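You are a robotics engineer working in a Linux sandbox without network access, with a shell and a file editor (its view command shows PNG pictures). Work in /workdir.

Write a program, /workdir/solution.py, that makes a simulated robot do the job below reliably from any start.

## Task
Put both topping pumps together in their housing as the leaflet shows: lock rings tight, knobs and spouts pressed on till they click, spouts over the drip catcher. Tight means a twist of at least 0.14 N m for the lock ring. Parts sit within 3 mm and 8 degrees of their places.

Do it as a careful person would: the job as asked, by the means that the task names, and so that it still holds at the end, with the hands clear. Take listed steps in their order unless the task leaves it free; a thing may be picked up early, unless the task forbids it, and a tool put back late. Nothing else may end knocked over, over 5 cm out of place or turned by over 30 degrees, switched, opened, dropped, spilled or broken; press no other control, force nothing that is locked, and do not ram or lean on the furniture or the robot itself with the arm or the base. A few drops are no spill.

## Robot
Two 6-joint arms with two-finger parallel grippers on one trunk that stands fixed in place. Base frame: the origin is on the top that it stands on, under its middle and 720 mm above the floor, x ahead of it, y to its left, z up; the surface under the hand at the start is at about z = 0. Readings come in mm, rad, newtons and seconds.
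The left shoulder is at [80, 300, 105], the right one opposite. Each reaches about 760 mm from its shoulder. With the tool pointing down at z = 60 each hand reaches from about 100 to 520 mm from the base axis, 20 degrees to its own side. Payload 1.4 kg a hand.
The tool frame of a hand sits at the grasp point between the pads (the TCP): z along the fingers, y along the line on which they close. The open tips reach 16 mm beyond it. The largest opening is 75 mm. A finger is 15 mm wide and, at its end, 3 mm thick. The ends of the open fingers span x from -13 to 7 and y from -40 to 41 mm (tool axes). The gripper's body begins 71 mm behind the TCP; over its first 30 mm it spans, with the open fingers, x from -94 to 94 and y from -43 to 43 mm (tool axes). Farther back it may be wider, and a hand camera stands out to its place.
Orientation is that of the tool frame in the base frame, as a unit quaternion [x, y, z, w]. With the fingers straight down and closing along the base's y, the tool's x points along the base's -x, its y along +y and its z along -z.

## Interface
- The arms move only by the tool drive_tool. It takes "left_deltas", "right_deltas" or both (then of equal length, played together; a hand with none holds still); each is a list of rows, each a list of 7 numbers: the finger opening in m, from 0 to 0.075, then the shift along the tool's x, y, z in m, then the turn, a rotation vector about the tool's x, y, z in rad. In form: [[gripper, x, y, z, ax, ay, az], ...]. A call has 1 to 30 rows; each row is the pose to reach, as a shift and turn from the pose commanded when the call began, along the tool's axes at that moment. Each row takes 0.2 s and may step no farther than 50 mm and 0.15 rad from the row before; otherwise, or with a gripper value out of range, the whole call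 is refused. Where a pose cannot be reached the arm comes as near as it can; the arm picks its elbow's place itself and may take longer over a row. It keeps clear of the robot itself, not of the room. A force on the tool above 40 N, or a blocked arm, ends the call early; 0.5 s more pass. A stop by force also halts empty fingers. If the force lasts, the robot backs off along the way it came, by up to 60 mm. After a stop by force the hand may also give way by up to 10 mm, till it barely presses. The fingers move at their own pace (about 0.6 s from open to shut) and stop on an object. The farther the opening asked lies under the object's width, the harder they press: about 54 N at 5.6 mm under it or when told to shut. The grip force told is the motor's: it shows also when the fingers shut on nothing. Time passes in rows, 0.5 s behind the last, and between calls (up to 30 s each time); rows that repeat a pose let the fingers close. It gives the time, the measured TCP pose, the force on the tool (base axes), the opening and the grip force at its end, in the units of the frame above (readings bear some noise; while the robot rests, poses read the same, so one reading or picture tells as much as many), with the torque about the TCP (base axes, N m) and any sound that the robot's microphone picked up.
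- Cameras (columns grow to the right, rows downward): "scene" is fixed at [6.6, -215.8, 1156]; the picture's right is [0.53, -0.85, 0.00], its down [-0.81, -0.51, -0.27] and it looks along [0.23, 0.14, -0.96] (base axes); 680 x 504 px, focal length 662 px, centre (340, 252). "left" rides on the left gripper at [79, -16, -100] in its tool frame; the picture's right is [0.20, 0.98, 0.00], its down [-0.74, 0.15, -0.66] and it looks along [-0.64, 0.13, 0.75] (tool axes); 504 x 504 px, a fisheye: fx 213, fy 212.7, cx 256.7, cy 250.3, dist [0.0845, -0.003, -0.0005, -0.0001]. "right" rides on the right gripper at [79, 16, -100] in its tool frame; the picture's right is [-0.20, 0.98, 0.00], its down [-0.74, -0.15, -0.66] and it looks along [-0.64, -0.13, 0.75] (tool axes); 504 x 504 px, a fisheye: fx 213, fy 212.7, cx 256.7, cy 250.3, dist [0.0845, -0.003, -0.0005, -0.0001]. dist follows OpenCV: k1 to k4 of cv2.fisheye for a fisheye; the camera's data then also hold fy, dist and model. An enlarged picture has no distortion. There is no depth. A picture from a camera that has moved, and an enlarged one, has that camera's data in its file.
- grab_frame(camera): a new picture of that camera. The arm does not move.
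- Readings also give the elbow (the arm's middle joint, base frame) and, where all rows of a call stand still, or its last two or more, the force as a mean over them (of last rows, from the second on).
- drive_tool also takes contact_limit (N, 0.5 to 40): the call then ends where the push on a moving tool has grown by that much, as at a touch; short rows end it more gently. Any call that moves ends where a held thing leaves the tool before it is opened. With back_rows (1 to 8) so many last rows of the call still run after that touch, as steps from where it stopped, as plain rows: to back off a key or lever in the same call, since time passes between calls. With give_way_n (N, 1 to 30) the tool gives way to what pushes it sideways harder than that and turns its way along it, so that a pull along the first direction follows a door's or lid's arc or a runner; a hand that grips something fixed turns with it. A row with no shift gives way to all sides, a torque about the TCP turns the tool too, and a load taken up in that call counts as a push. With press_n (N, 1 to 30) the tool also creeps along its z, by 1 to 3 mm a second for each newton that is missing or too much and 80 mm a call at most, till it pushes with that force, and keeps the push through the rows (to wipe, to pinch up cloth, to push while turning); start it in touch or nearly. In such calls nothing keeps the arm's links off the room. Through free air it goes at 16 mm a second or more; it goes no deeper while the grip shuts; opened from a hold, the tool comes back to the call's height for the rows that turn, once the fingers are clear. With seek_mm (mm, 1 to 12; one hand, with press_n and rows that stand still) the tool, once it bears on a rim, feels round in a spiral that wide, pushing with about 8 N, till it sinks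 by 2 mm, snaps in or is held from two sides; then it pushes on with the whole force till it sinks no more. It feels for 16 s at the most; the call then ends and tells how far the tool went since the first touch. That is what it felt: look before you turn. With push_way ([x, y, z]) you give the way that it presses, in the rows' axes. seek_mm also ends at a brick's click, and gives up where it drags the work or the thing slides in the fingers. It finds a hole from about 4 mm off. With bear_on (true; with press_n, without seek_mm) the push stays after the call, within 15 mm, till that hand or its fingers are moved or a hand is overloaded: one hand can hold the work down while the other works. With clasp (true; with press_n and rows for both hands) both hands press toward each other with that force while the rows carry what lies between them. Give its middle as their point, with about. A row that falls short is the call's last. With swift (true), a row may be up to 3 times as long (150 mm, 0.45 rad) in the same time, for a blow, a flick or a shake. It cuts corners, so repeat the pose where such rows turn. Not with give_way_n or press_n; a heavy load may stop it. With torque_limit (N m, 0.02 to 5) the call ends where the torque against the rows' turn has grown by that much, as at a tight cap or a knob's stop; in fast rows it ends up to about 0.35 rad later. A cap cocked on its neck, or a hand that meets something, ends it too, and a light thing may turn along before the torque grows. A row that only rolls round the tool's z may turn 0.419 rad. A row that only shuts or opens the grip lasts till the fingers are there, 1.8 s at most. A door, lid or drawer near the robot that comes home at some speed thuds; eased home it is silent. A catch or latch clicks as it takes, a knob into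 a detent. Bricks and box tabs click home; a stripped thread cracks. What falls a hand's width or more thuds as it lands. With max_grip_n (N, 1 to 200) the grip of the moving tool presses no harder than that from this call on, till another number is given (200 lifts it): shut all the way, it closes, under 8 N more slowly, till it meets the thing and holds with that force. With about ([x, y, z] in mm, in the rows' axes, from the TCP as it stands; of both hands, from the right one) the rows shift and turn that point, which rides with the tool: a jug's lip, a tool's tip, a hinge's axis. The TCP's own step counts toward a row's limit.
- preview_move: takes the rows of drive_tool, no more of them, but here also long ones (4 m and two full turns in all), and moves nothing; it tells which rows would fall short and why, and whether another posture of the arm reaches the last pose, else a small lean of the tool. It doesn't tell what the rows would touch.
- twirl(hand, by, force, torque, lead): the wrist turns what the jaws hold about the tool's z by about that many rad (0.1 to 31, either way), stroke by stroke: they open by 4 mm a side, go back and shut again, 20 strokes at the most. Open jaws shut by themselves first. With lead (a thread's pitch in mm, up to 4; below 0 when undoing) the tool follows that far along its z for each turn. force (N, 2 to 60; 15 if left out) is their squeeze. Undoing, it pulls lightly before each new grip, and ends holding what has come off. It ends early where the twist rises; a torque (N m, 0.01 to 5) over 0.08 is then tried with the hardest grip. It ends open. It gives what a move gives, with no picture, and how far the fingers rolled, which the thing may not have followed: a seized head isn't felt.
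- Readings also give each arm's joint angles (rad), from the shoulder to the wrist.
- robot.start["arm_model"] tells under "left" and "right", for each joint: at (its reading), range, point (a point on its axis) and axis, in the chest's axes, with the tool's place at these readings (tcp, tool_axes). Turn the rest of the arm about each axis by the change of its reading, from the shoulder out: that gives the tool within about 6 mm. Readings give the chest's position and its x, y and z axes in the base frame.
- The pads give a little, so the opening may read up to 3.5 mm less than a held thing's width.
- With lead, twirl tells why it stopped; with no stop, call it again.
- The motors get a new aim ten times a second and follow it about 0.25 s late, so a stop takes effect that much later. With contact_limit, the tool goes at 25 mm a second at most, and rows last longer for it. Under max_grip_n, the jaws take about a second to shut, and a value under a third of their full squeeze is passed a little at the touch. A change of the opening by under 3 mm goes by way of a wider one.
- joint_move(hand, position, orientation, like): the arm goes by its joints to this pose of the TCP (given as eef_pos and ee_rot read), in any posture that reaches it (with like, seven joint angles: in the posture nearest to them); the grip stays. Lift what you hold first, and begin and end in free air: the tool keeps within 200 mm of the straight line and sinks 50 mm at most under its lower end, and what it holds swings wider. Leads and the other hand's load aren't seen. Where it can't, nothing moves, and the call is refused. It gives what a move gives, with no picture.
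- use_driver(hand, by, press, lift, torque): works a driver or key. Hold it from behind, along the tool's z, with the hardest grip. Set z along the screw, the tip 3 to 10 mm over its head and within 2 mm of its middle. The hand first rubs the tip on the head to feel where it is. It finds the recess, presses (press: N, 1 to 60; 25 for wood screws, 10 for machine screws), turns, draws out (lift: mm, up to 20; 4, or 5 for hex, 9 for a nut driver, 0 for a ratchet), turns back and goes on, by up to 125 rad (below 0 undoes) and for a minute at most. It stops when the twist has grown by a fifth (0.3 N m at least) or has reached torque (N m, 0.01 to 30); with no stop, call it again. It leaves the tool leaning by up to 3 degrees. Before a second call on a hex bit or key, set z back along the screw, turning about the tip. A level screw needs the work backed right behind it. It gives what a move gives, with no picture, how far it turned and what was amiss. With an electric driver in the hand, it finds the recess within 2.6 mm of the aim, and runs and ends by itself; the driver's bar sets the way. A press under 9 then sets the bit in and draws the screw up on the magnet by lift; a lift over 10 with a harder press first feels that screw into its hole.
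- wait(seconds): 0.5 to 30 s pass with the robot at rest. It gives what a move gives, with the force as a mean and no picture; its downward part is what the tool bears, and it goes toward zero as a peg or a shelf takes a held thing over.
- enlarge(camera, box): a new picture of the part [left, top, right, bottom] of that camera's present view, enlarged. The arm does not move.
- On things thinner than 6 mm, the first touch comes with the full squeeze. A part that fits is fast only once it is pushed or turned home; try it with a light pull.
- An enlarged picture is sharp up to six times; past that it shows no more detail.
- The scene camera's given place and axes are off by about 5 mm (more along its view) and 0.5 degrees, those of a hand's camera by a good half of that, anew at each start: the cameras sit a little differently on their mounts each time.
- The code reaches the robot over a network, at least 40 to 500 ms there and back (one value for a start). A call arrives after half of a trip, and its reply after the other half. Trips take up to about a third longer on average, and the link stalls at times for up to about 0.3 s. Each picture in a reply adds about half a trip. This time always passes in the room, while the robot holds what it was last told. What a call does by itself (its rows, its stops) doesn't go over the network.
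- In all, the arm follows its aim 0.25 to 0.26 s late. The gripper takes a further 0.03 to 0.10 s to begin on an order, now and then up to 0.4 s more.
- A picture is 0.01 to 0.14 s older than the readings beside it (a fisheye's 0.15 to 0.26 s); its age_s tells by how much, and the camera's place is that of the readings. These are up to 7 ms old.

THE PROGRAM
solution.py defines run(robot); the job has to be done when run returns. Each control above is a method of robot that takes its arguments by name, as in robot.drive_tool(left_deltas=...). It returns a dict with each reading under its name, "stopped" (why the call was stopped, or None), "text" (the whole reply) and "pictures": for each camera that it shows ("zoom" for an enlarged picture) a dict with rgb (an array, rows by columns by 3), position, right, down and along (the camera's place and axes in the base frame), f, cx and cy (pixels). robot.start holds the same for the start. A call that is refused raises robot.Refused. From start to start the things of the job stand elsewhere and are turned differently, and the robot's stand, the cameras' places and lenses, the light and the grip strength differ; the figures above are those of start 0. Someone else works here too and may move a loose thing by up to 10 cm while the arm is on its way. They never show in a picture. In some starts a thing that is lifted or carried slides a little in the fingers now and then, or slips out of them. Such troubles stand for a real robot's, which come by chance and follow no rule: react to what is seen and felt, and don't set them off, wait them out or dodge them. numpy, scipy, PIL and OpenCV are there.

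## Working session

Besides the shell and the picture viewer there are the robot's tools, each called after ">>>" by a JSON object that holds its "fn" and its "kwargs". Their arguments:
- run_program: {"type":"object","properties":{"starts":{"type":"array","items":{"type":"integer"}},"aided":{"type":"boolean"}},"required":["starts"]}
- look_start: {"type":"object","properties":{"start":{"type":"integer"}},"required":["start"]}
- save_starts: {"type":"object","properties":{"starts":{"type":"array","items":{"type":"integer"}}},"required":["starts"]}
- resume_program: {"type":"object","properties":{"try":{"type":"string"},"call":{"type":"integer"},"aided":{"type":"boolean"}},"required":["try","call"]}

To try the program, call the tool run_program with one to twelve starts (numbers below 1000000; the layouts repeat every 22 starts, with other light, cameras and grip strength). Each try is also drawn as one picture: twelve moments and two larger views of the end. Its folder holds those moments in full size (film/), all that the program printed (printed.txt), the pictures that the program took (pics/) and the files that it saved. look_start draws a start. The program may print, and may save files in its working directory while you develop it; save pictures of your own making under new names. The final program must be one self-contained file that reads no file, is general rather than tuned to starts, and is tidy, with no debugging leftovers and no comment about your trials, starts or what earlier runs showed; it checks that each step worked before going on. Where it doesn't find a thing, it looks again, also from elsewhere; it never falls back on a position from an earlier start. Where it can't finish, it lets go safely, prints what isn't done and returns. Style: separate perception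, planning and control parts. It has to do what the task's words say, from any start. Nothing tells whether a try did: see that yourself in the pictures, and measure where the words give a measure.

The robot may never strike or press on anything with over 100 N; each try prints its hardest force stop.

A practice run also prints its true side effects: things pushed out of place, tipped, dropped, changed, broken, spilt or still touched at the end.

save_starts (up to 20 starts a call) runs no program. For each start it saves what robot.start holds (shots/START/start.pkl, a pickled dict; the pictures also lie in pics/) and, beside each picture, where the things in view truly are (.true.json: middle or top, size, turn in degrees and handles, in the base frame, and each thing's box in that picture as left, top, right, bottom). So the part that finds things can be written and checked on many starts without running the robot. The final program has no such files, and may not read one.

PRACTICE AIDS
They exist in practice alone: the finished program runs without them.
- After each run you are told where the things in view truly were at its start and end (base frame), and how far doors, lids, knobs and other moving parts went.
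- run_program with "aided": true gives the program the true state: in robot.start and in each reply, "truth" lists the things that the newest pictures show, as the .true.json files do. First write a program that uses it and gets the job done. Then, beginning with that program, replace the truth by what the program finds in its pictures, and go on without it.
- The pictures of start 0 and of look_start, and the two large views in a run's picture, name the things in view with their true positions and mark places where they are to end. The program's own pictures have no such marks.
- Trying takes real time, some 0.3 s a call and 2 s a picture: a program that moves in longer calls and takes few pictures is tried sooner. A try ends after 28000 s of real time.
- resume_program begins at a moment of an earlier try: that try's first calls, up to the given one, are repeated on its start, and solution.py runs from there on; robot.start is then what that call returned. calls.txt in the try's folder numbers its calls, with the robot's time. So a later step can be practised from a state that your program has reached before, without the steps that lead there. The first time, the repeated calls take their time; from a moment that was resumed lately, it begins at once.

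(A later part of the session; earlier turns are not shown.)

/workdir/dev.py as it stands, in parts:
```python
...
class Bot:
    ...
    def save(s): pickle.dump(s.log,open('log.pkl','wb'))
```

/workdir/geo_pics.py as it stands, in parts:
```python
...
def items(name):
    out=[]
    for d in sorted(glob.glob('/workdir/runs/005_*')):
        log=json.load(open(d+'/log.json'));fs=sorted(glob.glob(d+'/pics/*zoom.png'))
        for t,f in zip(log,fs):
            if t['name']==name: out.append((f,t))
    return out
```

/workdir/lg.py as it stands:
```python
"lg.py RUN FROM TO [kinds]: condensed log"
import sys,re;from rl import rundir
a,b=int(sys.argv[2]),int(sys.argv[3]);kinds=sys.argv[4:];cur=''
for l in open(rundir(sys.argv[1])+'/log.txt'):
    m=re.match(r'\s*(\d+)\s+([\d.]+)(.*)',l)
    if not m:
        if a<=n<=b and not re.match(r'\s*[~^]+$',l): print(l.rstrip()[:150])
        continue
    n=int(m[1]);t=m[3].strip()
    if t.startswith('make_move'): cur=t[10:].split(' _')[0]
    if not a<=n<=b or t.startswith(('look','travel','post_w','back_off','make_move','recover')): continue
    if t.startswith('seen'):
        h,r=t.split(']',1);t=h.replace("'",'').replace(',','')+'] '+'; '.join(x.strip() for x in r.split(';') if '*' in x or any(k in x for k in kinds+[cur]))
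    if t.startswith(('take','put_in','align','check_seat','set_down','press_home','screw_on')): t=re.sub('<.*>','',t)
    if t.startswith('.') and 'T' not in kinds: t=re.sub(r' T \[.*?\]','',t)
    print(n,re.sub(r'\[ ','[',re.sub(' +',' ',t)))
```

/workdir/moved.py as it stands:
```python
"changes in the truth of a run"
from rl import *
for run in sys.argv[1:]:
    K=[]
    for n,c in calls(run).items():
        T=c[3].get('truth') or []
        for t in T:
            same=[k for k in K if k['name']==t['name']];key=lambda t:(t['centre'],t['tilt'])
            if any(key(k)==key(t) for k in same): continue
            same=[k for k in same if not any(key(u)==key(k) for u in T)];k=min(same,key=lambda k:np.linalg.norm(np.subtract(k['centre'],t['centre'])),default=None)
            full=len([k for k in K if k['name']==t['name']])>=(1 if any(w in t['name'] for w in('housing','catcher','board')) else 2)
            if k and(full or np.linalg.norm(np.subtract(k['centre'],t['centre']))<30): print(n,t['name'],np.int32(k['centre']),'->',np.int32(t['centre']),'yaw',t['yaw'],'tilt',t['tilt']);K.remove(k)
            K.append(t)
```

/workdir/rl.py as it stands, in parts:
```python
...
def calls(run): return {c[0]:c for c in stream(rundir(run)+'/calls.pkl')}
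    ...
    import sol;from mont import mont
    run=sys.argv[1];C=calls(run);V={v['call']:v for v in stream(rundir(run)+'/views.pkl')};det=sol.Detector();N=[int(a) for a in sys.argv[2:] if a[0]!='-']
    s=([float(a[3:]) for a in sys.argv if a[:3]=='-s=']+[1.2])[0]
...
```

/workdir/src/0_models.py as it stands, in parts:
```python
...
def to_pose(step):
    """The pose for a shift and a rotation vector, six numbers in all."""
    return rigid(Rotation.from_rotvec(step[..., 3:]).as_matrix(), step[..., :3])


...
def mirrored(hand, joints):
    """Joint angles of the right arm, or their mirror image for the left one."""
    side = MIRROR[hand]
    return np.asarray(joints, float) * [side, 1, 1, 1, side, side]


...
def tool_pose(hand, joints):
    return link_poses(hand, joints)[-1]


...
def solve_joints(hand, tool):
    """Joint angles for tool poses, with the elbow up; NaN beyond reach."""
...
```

```bash
cd /workdir; python3 lg.py 013:3 170 240 | grep -v "^[0-9]* \. l" | cut -c1-170| head -70; python3 lg.py 013:10 38 125 | grep -B9 -m1 "SETBACK" | cut -c1-170
```

```text
170 . r 6 [277.7 -239.1 184.8] F [-0.9 0.1 -0.9] w 44.1
170 check_seat body 
173 seen [s15 l15 r27] 
173 plan <ball right from [377. -563. 6.] to [304. -229. 139.] w16.0 g[-0. 0. 21.3] gz[0. 0. -1.] tilt 0/25> 0.2s
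174 take 
175 . r 10 [375.3 -554.2 75.4] F [-1.4 0.7 0.4] w 26.8
176 seen [r25] ball [-0.8 5.1 -0.9] 0/0; ball [1.3 -2.4 -2.6] 0/0
177 . r 6 [375.8 -555.8 20.7] F [-0.4 0.3 -0.1] w 26.8
178 seen [r9] ball [-0.8 5.1 -0.8] 0/0; ball [1.2 -2.3 -2.4] 0/0
179 . r 1 {'max_grip_n': 20} [375.1 -555.6 18.6] F [0. 0.1 0.4] w 14.7
180 . r 5 [374.4 -555. 59.4] F [-0.3 0.4 -1.6] w 14.7
180 put_in ball 1
181 . r 15 [300. -229.3 168.8] F [0.7 0.1 0.6] w 14.7
181 align 10 _
184 seen [s14 l19 r23] ball [-0.6 4.9 -0.9] 0/0; *ball [2.4 -0. -1.6] 25/29
185 . r 3 [299.1 -228.4 167. ] F [0. 0.6 -0.1] w 14.7
188 seen [s12 l20 r25] ball [-0.6 4.9 -1.1] 0/0; *ball [2.3 -0.3 -1.9] 25/29
188 lower right [299. -230. 169.5] [299. -230. 159.5]
189 . r 4 [298.8 -228.3 156.7] F [1.3 0.4 0.9] w 14.7
189 let_go ball
190 . r 2 [298.9 -228.4 156.3] F [0. -0.5 0.7] w 14.7
191 . r 1 [299. -228.7 156.2] F [-0.3 0.3 -0.4] w 25.8 heard: thud
192 . r 6 [278.4 -235.4 204.5] F [-0.1 -0.2 -0.4] w 25.8
192 check_seat ball 
195 seen [s17 l19 r29] ball [-0.8 4.8 -1.2] 0/0; ball [0.6 -0.3 3.4] 0/9
195 plan <ball left from [311. 244. 7.] to [304. -124. 140.] w16.0 g[-0. 0. 21.3] gz[0. 0. -1.] tilt 0/37> 0.1s
196 . r 11 [195.3 -110.5 204.1] F [-0.1 0.2 0.7] w 25.8
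196 take 
198 seen [l14] ball [-0.9 4.8 -1.2] 0/0; ball [0.6 -0.3 3.4] 0/9
200 seen [l11] ball [-0.9 4.7 -1.1] 0/0; ball [0.6 -0.3 3.4] 0/9
202 seen [l11] ball [-0.9 4.6 -1. ] 0/0; ball [0.6 -0.3 3.4] 0/9
204 put_in ball -1
205 align 10 _
208 seen [s17 r17 l36] *ball [-0.5 0.7 -0.1] 37/38; ball [0.6 -0.2 3.4] 0/9
212 seen [s17 r17 l38] *ball [-0.5 0.7 -0.1] 37/37; ball [0.6 -0.1 3.4] 0/9
216 seen [s17 r17 l41] *ball [0.9 1.1 -0.3] 37/38; ball [0.7 -0.2 3.4] 0/9
216 lower left [306.4 -117.8 169.6] [306.4 -117.8 159.6]
217 let_go ball
220 check_seat ball 
223 seen [s17 r15 l46] ball [0.4 1.3 3.8] 0/52; ball [0.7 -0.2 3.4] 0/9
223 plan <spring right from [114. -58. 35.] to [304. -124. 117.] w23.5 g[0. 0. 58.] gz[0.3 0. -0.9] tilt 20/20> 1.0s
224 take 
225 . r 6 [119.1 -78.9 111.8] F [-0.2 -0.3 0.7] w 34.8
226 seen [r19] spring [1.8 -3.6 -4. ] 0/0
226 SETBACK the spring doesn't lie as planned
226 plan <spring right from [114. -58. 35.] to [304. -124. 118.] w23.5 g[0. 0. 58.] gz[0.3 0. -0.9] tilt 20/20> 1.0s
226 take 
227 . r 4 [116.2 -78.6 109.9] F [1.5 0.6 0.3] w 34.8
228 seen [r15] spring [1.8 -3.6 -3.9] 0/0
228 SETBACK the spring doesn't lie as planned
228 plan <spring right from [114. -58. 35.] to [304. -124. 118.] w23.5 g[0. 0. 58.] gz[0.3 0. -0.9] tilt 20/20> 1.1s
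228 take 
229 . r 3 [114.4 -78.3 109.7] F [0.1 -0.1 -1.3] w 34.8
230 seen [r17] spring [1.8 -3.6 -3.9] 0/0
230 SETBACK the spring doesn't lie as planned
Traceback (most recent call last):
  File "/workdir/harness.py", line 130, in run
    else: job.assemble()
  File "/workdir/sol.py", line 1734, in assemble
    self.fit_one(step)
  File "/workdir/harness.py", line 103, in fit_one
    return f(s,step)
  File "/workdir/sol.py", line 1751, in fit_one
    raise Setback(f"the {step.kind} couldn't be put in its place")
sol.Setback: the spring couldn't be put in its place
230 finish
232 . r 27 [78.7 -610.6 340.1] F [-0.7 0.2 0.4] w 34.8
233 . r 3 [81.1 -612. 338.6] F [0.7 -0.6 0.3] w 34.8
233 END cpu 45.631120889 6
49 align 82.0 _
52 seen [s11 l5 r11] *jar [-25.9 -0.5 -1.4] 0/0
52 lower right [353.8 -2.4 180.6] [353.8 -2.4 96.6]
53 . r 13 [370. 11.3 164.6] F [-6.7 -2.9 16.8] w 2.7
54 . r 30 [368.8 8.6 169.8] F [-1.2 -0.5 1.4] w 2.7
55 . r 22 [367.1 10.4 164.2] F [-7. -5.3 16.3] w 2.7
56 . r 30 [370.6 8.7 169.9] F [0.2 1.6 4.3] w 2.7
57 . r 26 [365.9 9.7 164. ] F [-7.2 -3.4 17.3] w 2.7
58 . r 10 [355.8 1.2 183.2] F [-0.2 1. -1. ] w 2.7
58 SETBACK it didn't go in
```

```bash
cd /workdir; python3 lg.py 013:10 36 100 | cut -c1-170 | head -42;  python3 moved.py 013:10 | head -8;  python3 rl.py 013:10 39 41 43 50 51 52 -s=1
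```

```text
37 survey [-2.1 1.9 0. 0. 0. 2.2] housing [0.8 -0.6 0. ] 0/0; left board @[348. 315. 22.] 0; right board @[350. -184. 22.] 0; leaflet @[604. 85. 138.] 0; jar [2.3 -2.7 0.
37 plan <jar right from [523. -277. 55.] to [353. 25. 11.] w2.2 g[28. 0. 88.] gz[0. 0.6 -0.8] tilt 34/38> 0.2s
38 . l 15 [420. 141.1 162.1] F [-2.4 0.1 -0.4] w 74.9
38 take 
39 . r 15 [489.9 -276.2 141. ] F [-2. 0.1 -0.3] w 12.7
40 seen [r4] jar [2.3 -2.7 0.4] 6/6
41 . r 6 [519.5 -293. 123.1] F [-1.6 0.6 7.1] w 12.7
42 seen [r2] jar [-21.4 8.1 1.4] 6/5
43 . r 7 [511.6 -294.8 99. ] F [2.1 1.7 1.8] w 12.7
44 seen [r2] jar [-22.4 6.1 1.4] 6/4
45 . r 3 [509.8 -294.9 94.6] F [2. 1.7 0.5] w 12.7
46 seen [r1] jar [-21.4 6.1 1.4] 6/4
47 . r 1 {'max_grip_n': 35} [511.9 -294.3 95.5] F [-1.3 0.1 -0.3] w 2.7
48 . r 5 [509.5 -293.8 138.7] F [-1. -0.2 -1.2] w 2.7
48 put_in jar 1
49 . r 13 [354.6 1. 186.2] F [-0.5 0.8 -0.6] w 2.7
49 align 82.0 _
52 seen [s11 l5 r11] *jar [-25.9 -0.5 -1.4] 0/0
52 lower right [353.8 -2.4 180.6] [353.8 -2.4 96.6]
53 . r 13 [370. 11.3 164.6] F [-6.7 -2.9 16.8] w 2.7
54 . r 30 [368.8 8.6 169.8] F [-1.2 -0.5 1.4] w 2.7
55 . r 22 [367.1 10.4 164.2] F [-7. -5.3 16.3] w 2.7
56 . r 30 [370.6 8.7 169.9] F [0.2 1.6 4.3] w 2.7
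57 . r 26 [365.9 9.7 164. ] F [-7.2 -3.4 17.3] w 2.7
58 . r 10 [355.8 1.2 183.2] F [-0.2 1. -1. ] w 2.7
58 SETBACK it didn't go in
58 plan <jar right from [353. 27. 144.] to [353. 26. 11.] w2.7 g[28. 0. 88.] gz[0. 0.6 -0.8] tilt 38/38> 0.1s
58 put_in jar 1
58 align 82.0 _
61 seen [s10 l5 r13] *jar [-24.3 -2.2 -2.3] 0/1
62 . r 3 [355. 0.4 184.6] F [-1.2 -0.6 -1.5] w 2.7
65 seen [s10 l6 r12] *jar [-23.4 -2. -0.4] 1/1
65 lower right [353.1 -1.8 179.2] [353.1 -1.8 95.2]
66 . r 14 [370. 11.9 164.9] F [-5.8 -2.7 14.7] w 2.7
67 . r 30 [366.6 7.8 170.2] F [-0.1 -1.1 1.3] w 2.7
68 . r 22 [368.5 10.3 165.1] F [-5.8 -3.8 16.7] w 2.7
69 . r 30 [369.3 7.6 170.6] F [-1.1 -1. 0.6] w 2.7
70 . r 27 [368. 9.9 164.8] F [-6.1 -3.8 16.8] w 2.7
71 . r 10 [355. 1.1 185.6] F [-0.9 -0.6 -1.3] w 2.7
71 SETBACK it didn't go in
71 plan <jar right from [354. 26. 143.] to [150. 7. 0.] w2.7 g[27.4 -0.6 86.6] gz[-0. 0.6 -0.8] tilt 38/37> 1.1s
72 . l 9 [180.8 120.8 208.7] F [1.1 -0.1 0.3] w 74.9
41 pump jar [ 522 -277   55] -> [ 546 -288   54] yaw 49.0 tilt 5
43 pump jar [ 546 -288   54] -> [ 547 -286   54] yaw 49.0 tilt 4
45 pump jar [ 547 -286   54] -> [ 546 -286   54] yaw 49.0 tilt 4
47 pump jar [ 546 -286   54] -> [ 545 -291   54] yaw 49.0 tilt 5
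48 pump jar [ 545 -291   54] -> [ 542 -292   97] yaw 48.0 tilt 6
49 pump jar [ 542 -292   97] -> [381  24 145] yaw 91.0 tilt 0
53 pump jar [381  24 145] -> [403  37 133] yaw 90.0 tilt 11
54 pump jar [403  37 133] -> [397  34 132] yaw 90.0 tilt 6Traceback (most recent call last):
  File "/workdir/rl.py", line 29, in <module>
    ims=[cv2.resize(pic(run,C[n])['rgb'],None,fx=s,fy=s,interpolation=cv2.INTER_CUBIC) if '-p' in sys.argv else draw(pic(run,C[n]),det,V.get(n),s,'-n' in sys.argv) for n in N]
                                                                                                                     ~~~^^^^^^^^^^
  File "/workdir/rl.py", line 13, in pic
    k,p=list(c[3]['pictures'].items())[0];return dict(p,rgb=cv2.imdecode(np.frombuffer(p['rgb'],'u1'),1))
        ~~~~~~~~~~~~~~~~~~~~~~~~~~~~~~^^^
IndexError: list index out of range
```

View /tmp/m.png

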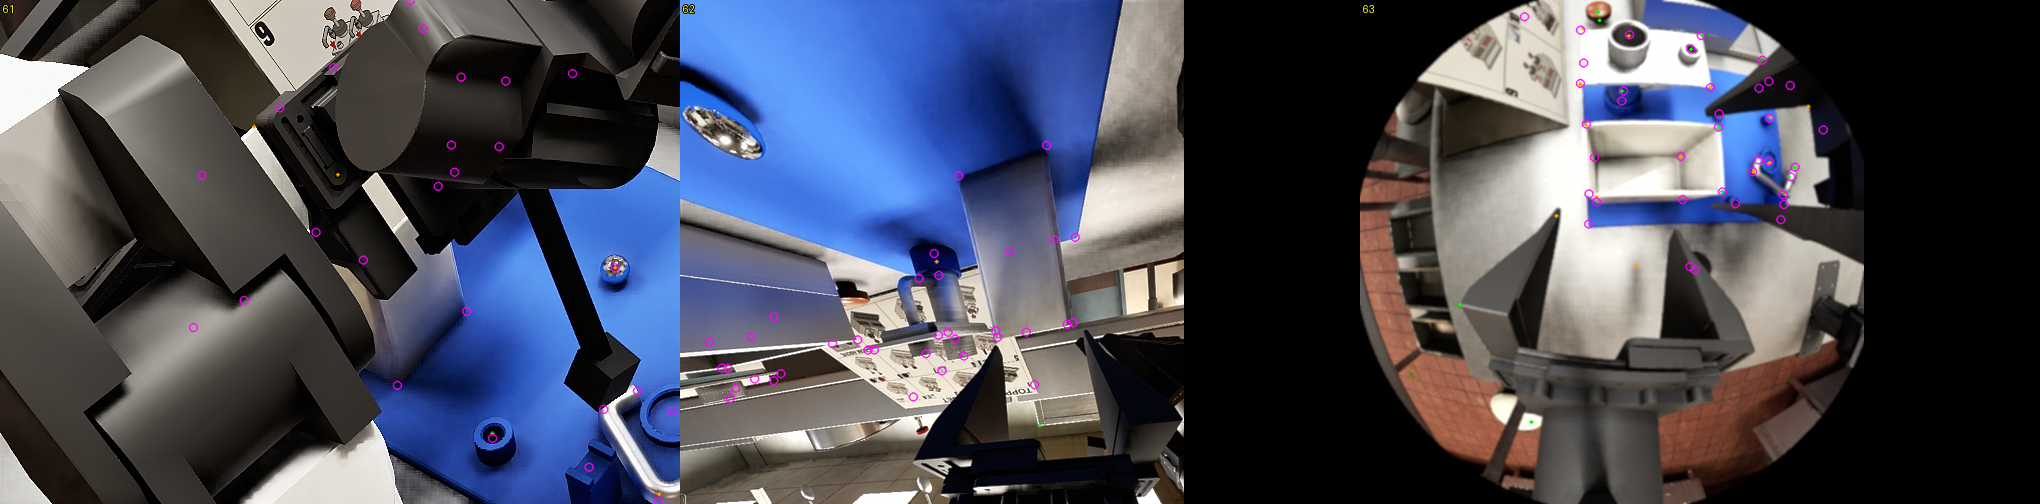

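```bash
cd /workdir; sed -i "s/N=\[int(a) for a in sys.argv\[2:\] if a\[0\]!='-'\]/N=[min(k for k in C if k>=int(a) and C[k][1] in('grab_frame','enlarge')) for a in sys.argv[2:] if a[0]!='-']/" rl.py
cat > t_servo.py <<'E'
from rl import *;from sol import *
D=[]
for run in sys.argv[1:]:
    C=calls(run);J=lambda r,h:mirrored(h,np.delete(r[f"{h}_joint angles"],2)-[0,0,0,0,PI/2,0])
    for h in HANDS:
        q=J(C[0][3],h);T=tool_pose(h,q);E=[]
        for n,c in C.items():
            if h+'_deltas' in c[2]:
                R=np.array(c[2][h+'_deltas']);a0=solve_joints(h,T);TT=T@to_pose(R[:,1:]*[1e3,1e3,1e3,1,1,1]);A=solve_joints(h,TT);T=TT[-1];q1=J(c[3],h)
                E.append((q1-A[-1],A[-1]-(A[-6] if len(A)>6 else a0),q-a0,np.full(6,len(R)),np.full(6,R[0,0]>0),q1-q));q=q1
        E=np.array(E);print(run,h,'median',(np.median(E[:,0],0)*1e3).round(1),'sd',(1.48e3*np.median(abs(E[:,0]-np.median(E[:,0],0)),0)).round(1));E[:,[0,2]]-=np.median(E[:,0],0);D.append(E)
D=np.vstack(D);im=np.full((600,1500,3),255,'u1')
for j in range(6):
    x0,y0=j%3*500+250,j//3*300+150;cv2.line(im,(x0-240,y0),(x0+240,y0),(0,0,0));cv2.line(im,(x0,y0-140),(x0,y0+140),(0,0,0))
    for v in(-10,10): cv2.line(im,(x0-240,y0+v*7),(x0+240,y0+v*7),(200,200,200))
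    for v in(-.1,-.01,.01,.1): x=int(x0+40*np.arcsinh(v/.005));cv2.line(im,(x,y0-140),(x,y0+140),(200,200,200))
    for d in D[:,:,j]: cv2.circle(im,(int(x0+40*np.arcsinh(d[1]/.005)),int(y0-np.clip(d[0]*7e3,-145,145))),2,(255,0,0) if d[3]>6 else(0,160,0) if d[3]>3 else(0,0,255),-1)
Image.fromarray(im).save('/tmp/m.png')
E
python3 t_servo.py 013:3 013:6 013:9 013:10
```

```text
013:3 left median [ 0.4 -1.8 -0.4  0.4  0.4  0. ] sd [3.2 4.9 6.  5.  2.7 4.7]
013:3 right median [-1.6  1.5  1.9  3.9 -1.  -1. ] sd [ 3.3  6.1  6.2 10.8  4.6  3.6]
013:6 left median [-0.4 -3.2  1.1 -0.6  0.1  1.7] sd [3.3 6.5 9.4 5.3 5.7 6.9]
013:6 right median [ 0.5  0.1  1.1  0.7  0.5 -1. ] sd [2.8 5.9 5.9 5.7 4.3 2.6]
013:9 left median [-0.6 -0.6 -1.9  0.2 -0.2  1.7] sd [ 4.6  8.1 10.2  8.8  3.9  3.7]
013:9 right median [ 0.2  1.8 -2.   3.8  1.9  0.9] sd [2.8 4.3 5.4 6.7 4.4 3.3]
013:10 left median [-1.9  0.4  1.3  0.5  0.1  0.6] sd [2.8 5.8 5.8 5.2 5.5 3.2]
013:10 right median [-0.4 -1.   1.8  1.3  0.  -0.8] sd [3.6 7.3 6.8 8.1 5.1 3.9]
```

View /tmp/m.png

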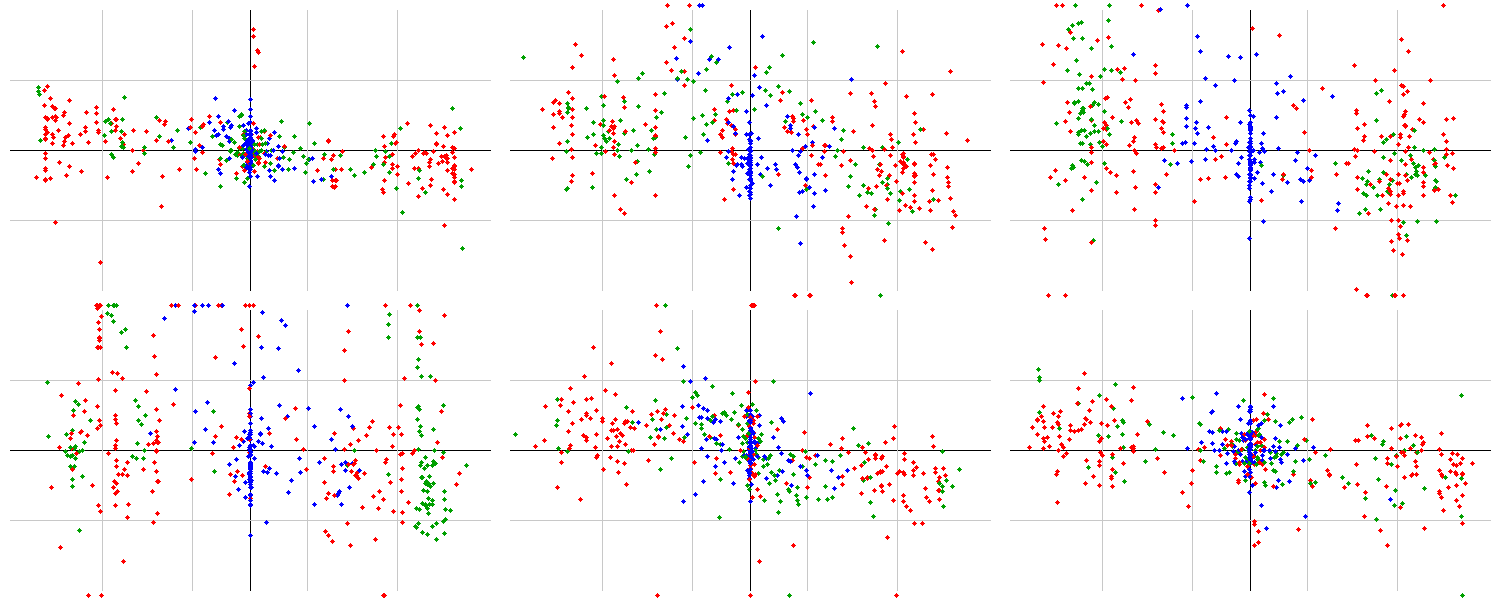

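```bash
cd /workdir; cat >> t_servo.py <<'E'
np.set_printoptions(suppress=True,precision=1,linewidth=200)
S=D[(abs(D[:,1]).max(1)<1e-6)&(D[:,4,0]==0)]
for d in S[:14]: print(d[2]*1e3,'moved',d[5]*1e3)
X=[(tool_pose(h,J(c[3],h))[:3,3]-c[3][h+'_eef_pos']) for c in C.values() if c[1]=='drive_tool' for h in ['right']];print(np.mean(X,0),np.std(X,0))
E
python3 t_servo.py 013:3 013:6 013:9 013:10 | tail -15; python3 rl.py 013:10 40 42 44 50 51 52 -s=1
```

```text
[ 0.2 -1.1  0.   0.6  1.   3.8] moved [ 2.  0.  1. -4.  0. -2.]
[-0.3 -1.4 -8.5  2.8 -1.8 -4.2] moved [ 3.  0.  3. -7.  5. 10.]
[ 2.8 -0.2 -5.9 -1.4  4.7  5.5] moved [-2. -2.  4. -5. -2. -7.]
[ 1.4 -3.5 -3.8  0.5  0.2  2.6] moved [-1. -2.  3. -5.  0.  0.]
[-0.4 -3.3 -4.  -4.6 -0.8 -3.1] moved [-1.  0.  0.  5.  0.  2.]
[ 1.7 -5.  -3.  -2.4 -0.9  2.2] moved [ 0.  5. -2.  2. -1.  2.]
[ 0.2 -8.7  2.3  4.2 -2.1 -0.4] moved [ 0.  7. -9.  5.  2.  2.]
[ 3.8 -2.  -1.3 -0.9  1.1  2.3] moved [ 2.  0.  5. -3.  2.  0.]
[-0.5 -4.2 -2.  -4.4 -2.9  2.2] moved [ 0.  2. -2.  1.  3.  0.]
[-0.9 -2.4 -4.8  0.7 -1.4 -1.6] moved [ 0. -2.  2.  0. -2.  0.]
[ 2.7 -2.1 -1.9  1.3  5.8  0.6] moved [-2.  0.  3. -2. -4.  1.]
[ 4.9 -6.1 -3.7  0.2  8.1  2.1] moved [ -1.   3.   1.  -2. -10.   2.]
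[ 0.1 -2.1  1.  -3.8 -0.9  2.4] moved [ 0.  0.  0.  0.  0. -1.]
[ 1.3 -2.  -1.8 -3.2  2.3 -0.9] moved [-2.  2.  0. -1. -2.  0.]
[ 0.1 -0.   0.1] [0.2 0.2 0.4]
```

View /tmp/m.png

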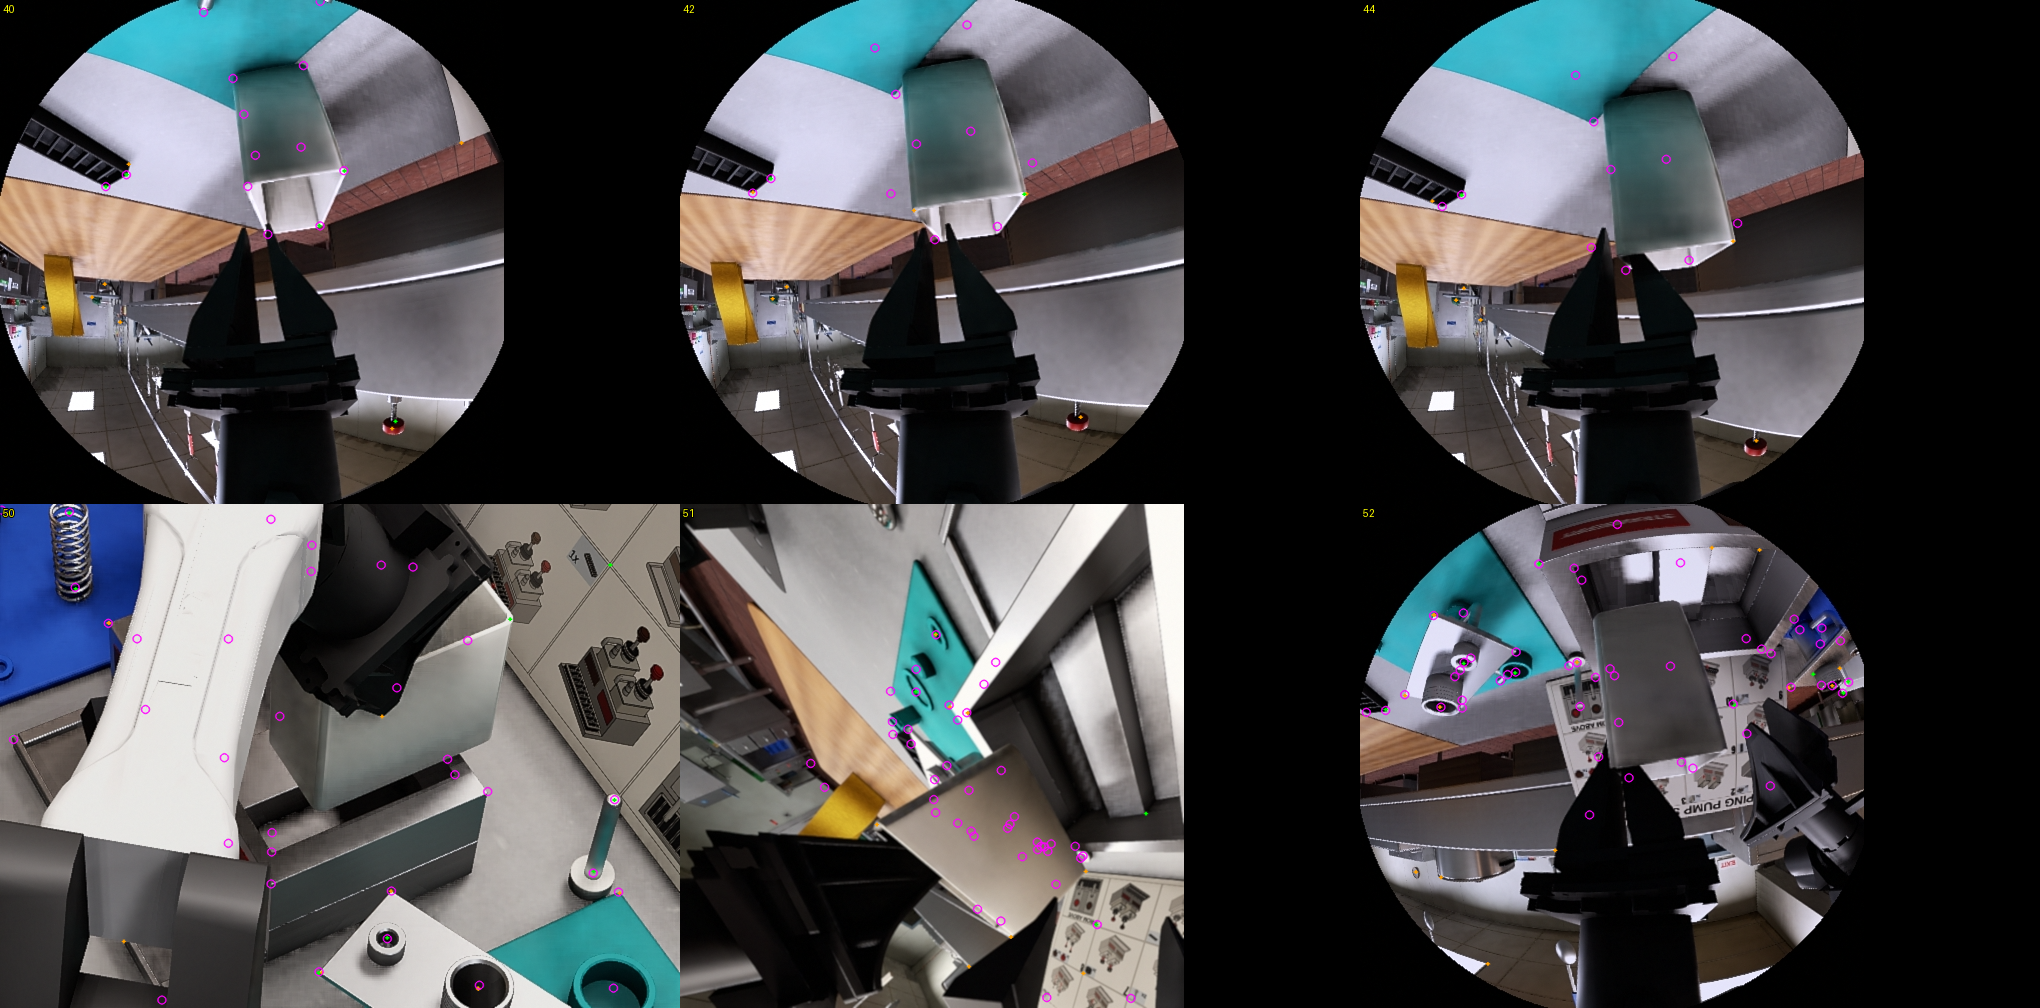

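```bash
cd /workdir && ls && tail -3 train3.log
```

```text
__pycache__
assets
bg.py
build.py
cfg.json
ctl.txt
data
dev.py
ed.py
ema.npy
evalnet.py
exp_cal.py
fitshape.py
geo_pics.py
glenv.sh
glr.py
harness.py
kin.py
kps.py
layouts.py
lg.py
mkassets.py
mksurvey.py
models.py
mont.py
moved.py
nn.py
nn_old.py
par.json
pics
rect.py
rl.py
runs
shots
showval.py
sol.py
sol_a.py
solution.py
src
start0
stub.py
synth.py
t_cal.py
t_cal2.py
t_path.py
t_plan.py
t_servo.py
ta.log
tb.log
train.py
train1.log
train2.log
train3.log
train_old.py
w1.npy
w1_old.npy
w2.npy
w2_start.npy
w3.npy
w3_start.npy
weights.txt
900s it 2965 heat 2.714 err 1.276 scale 0.189 aux 2.019 gn 179.3 w 174
1200s it 3843 heat 2.676 err 1.273 scale 0.187 aux 1.994 gn 174.9 w 178
1500s it 4759 heat 2.664 err 1.264 scale 0.187 aux 1.983 gn 181.6 w 182
```

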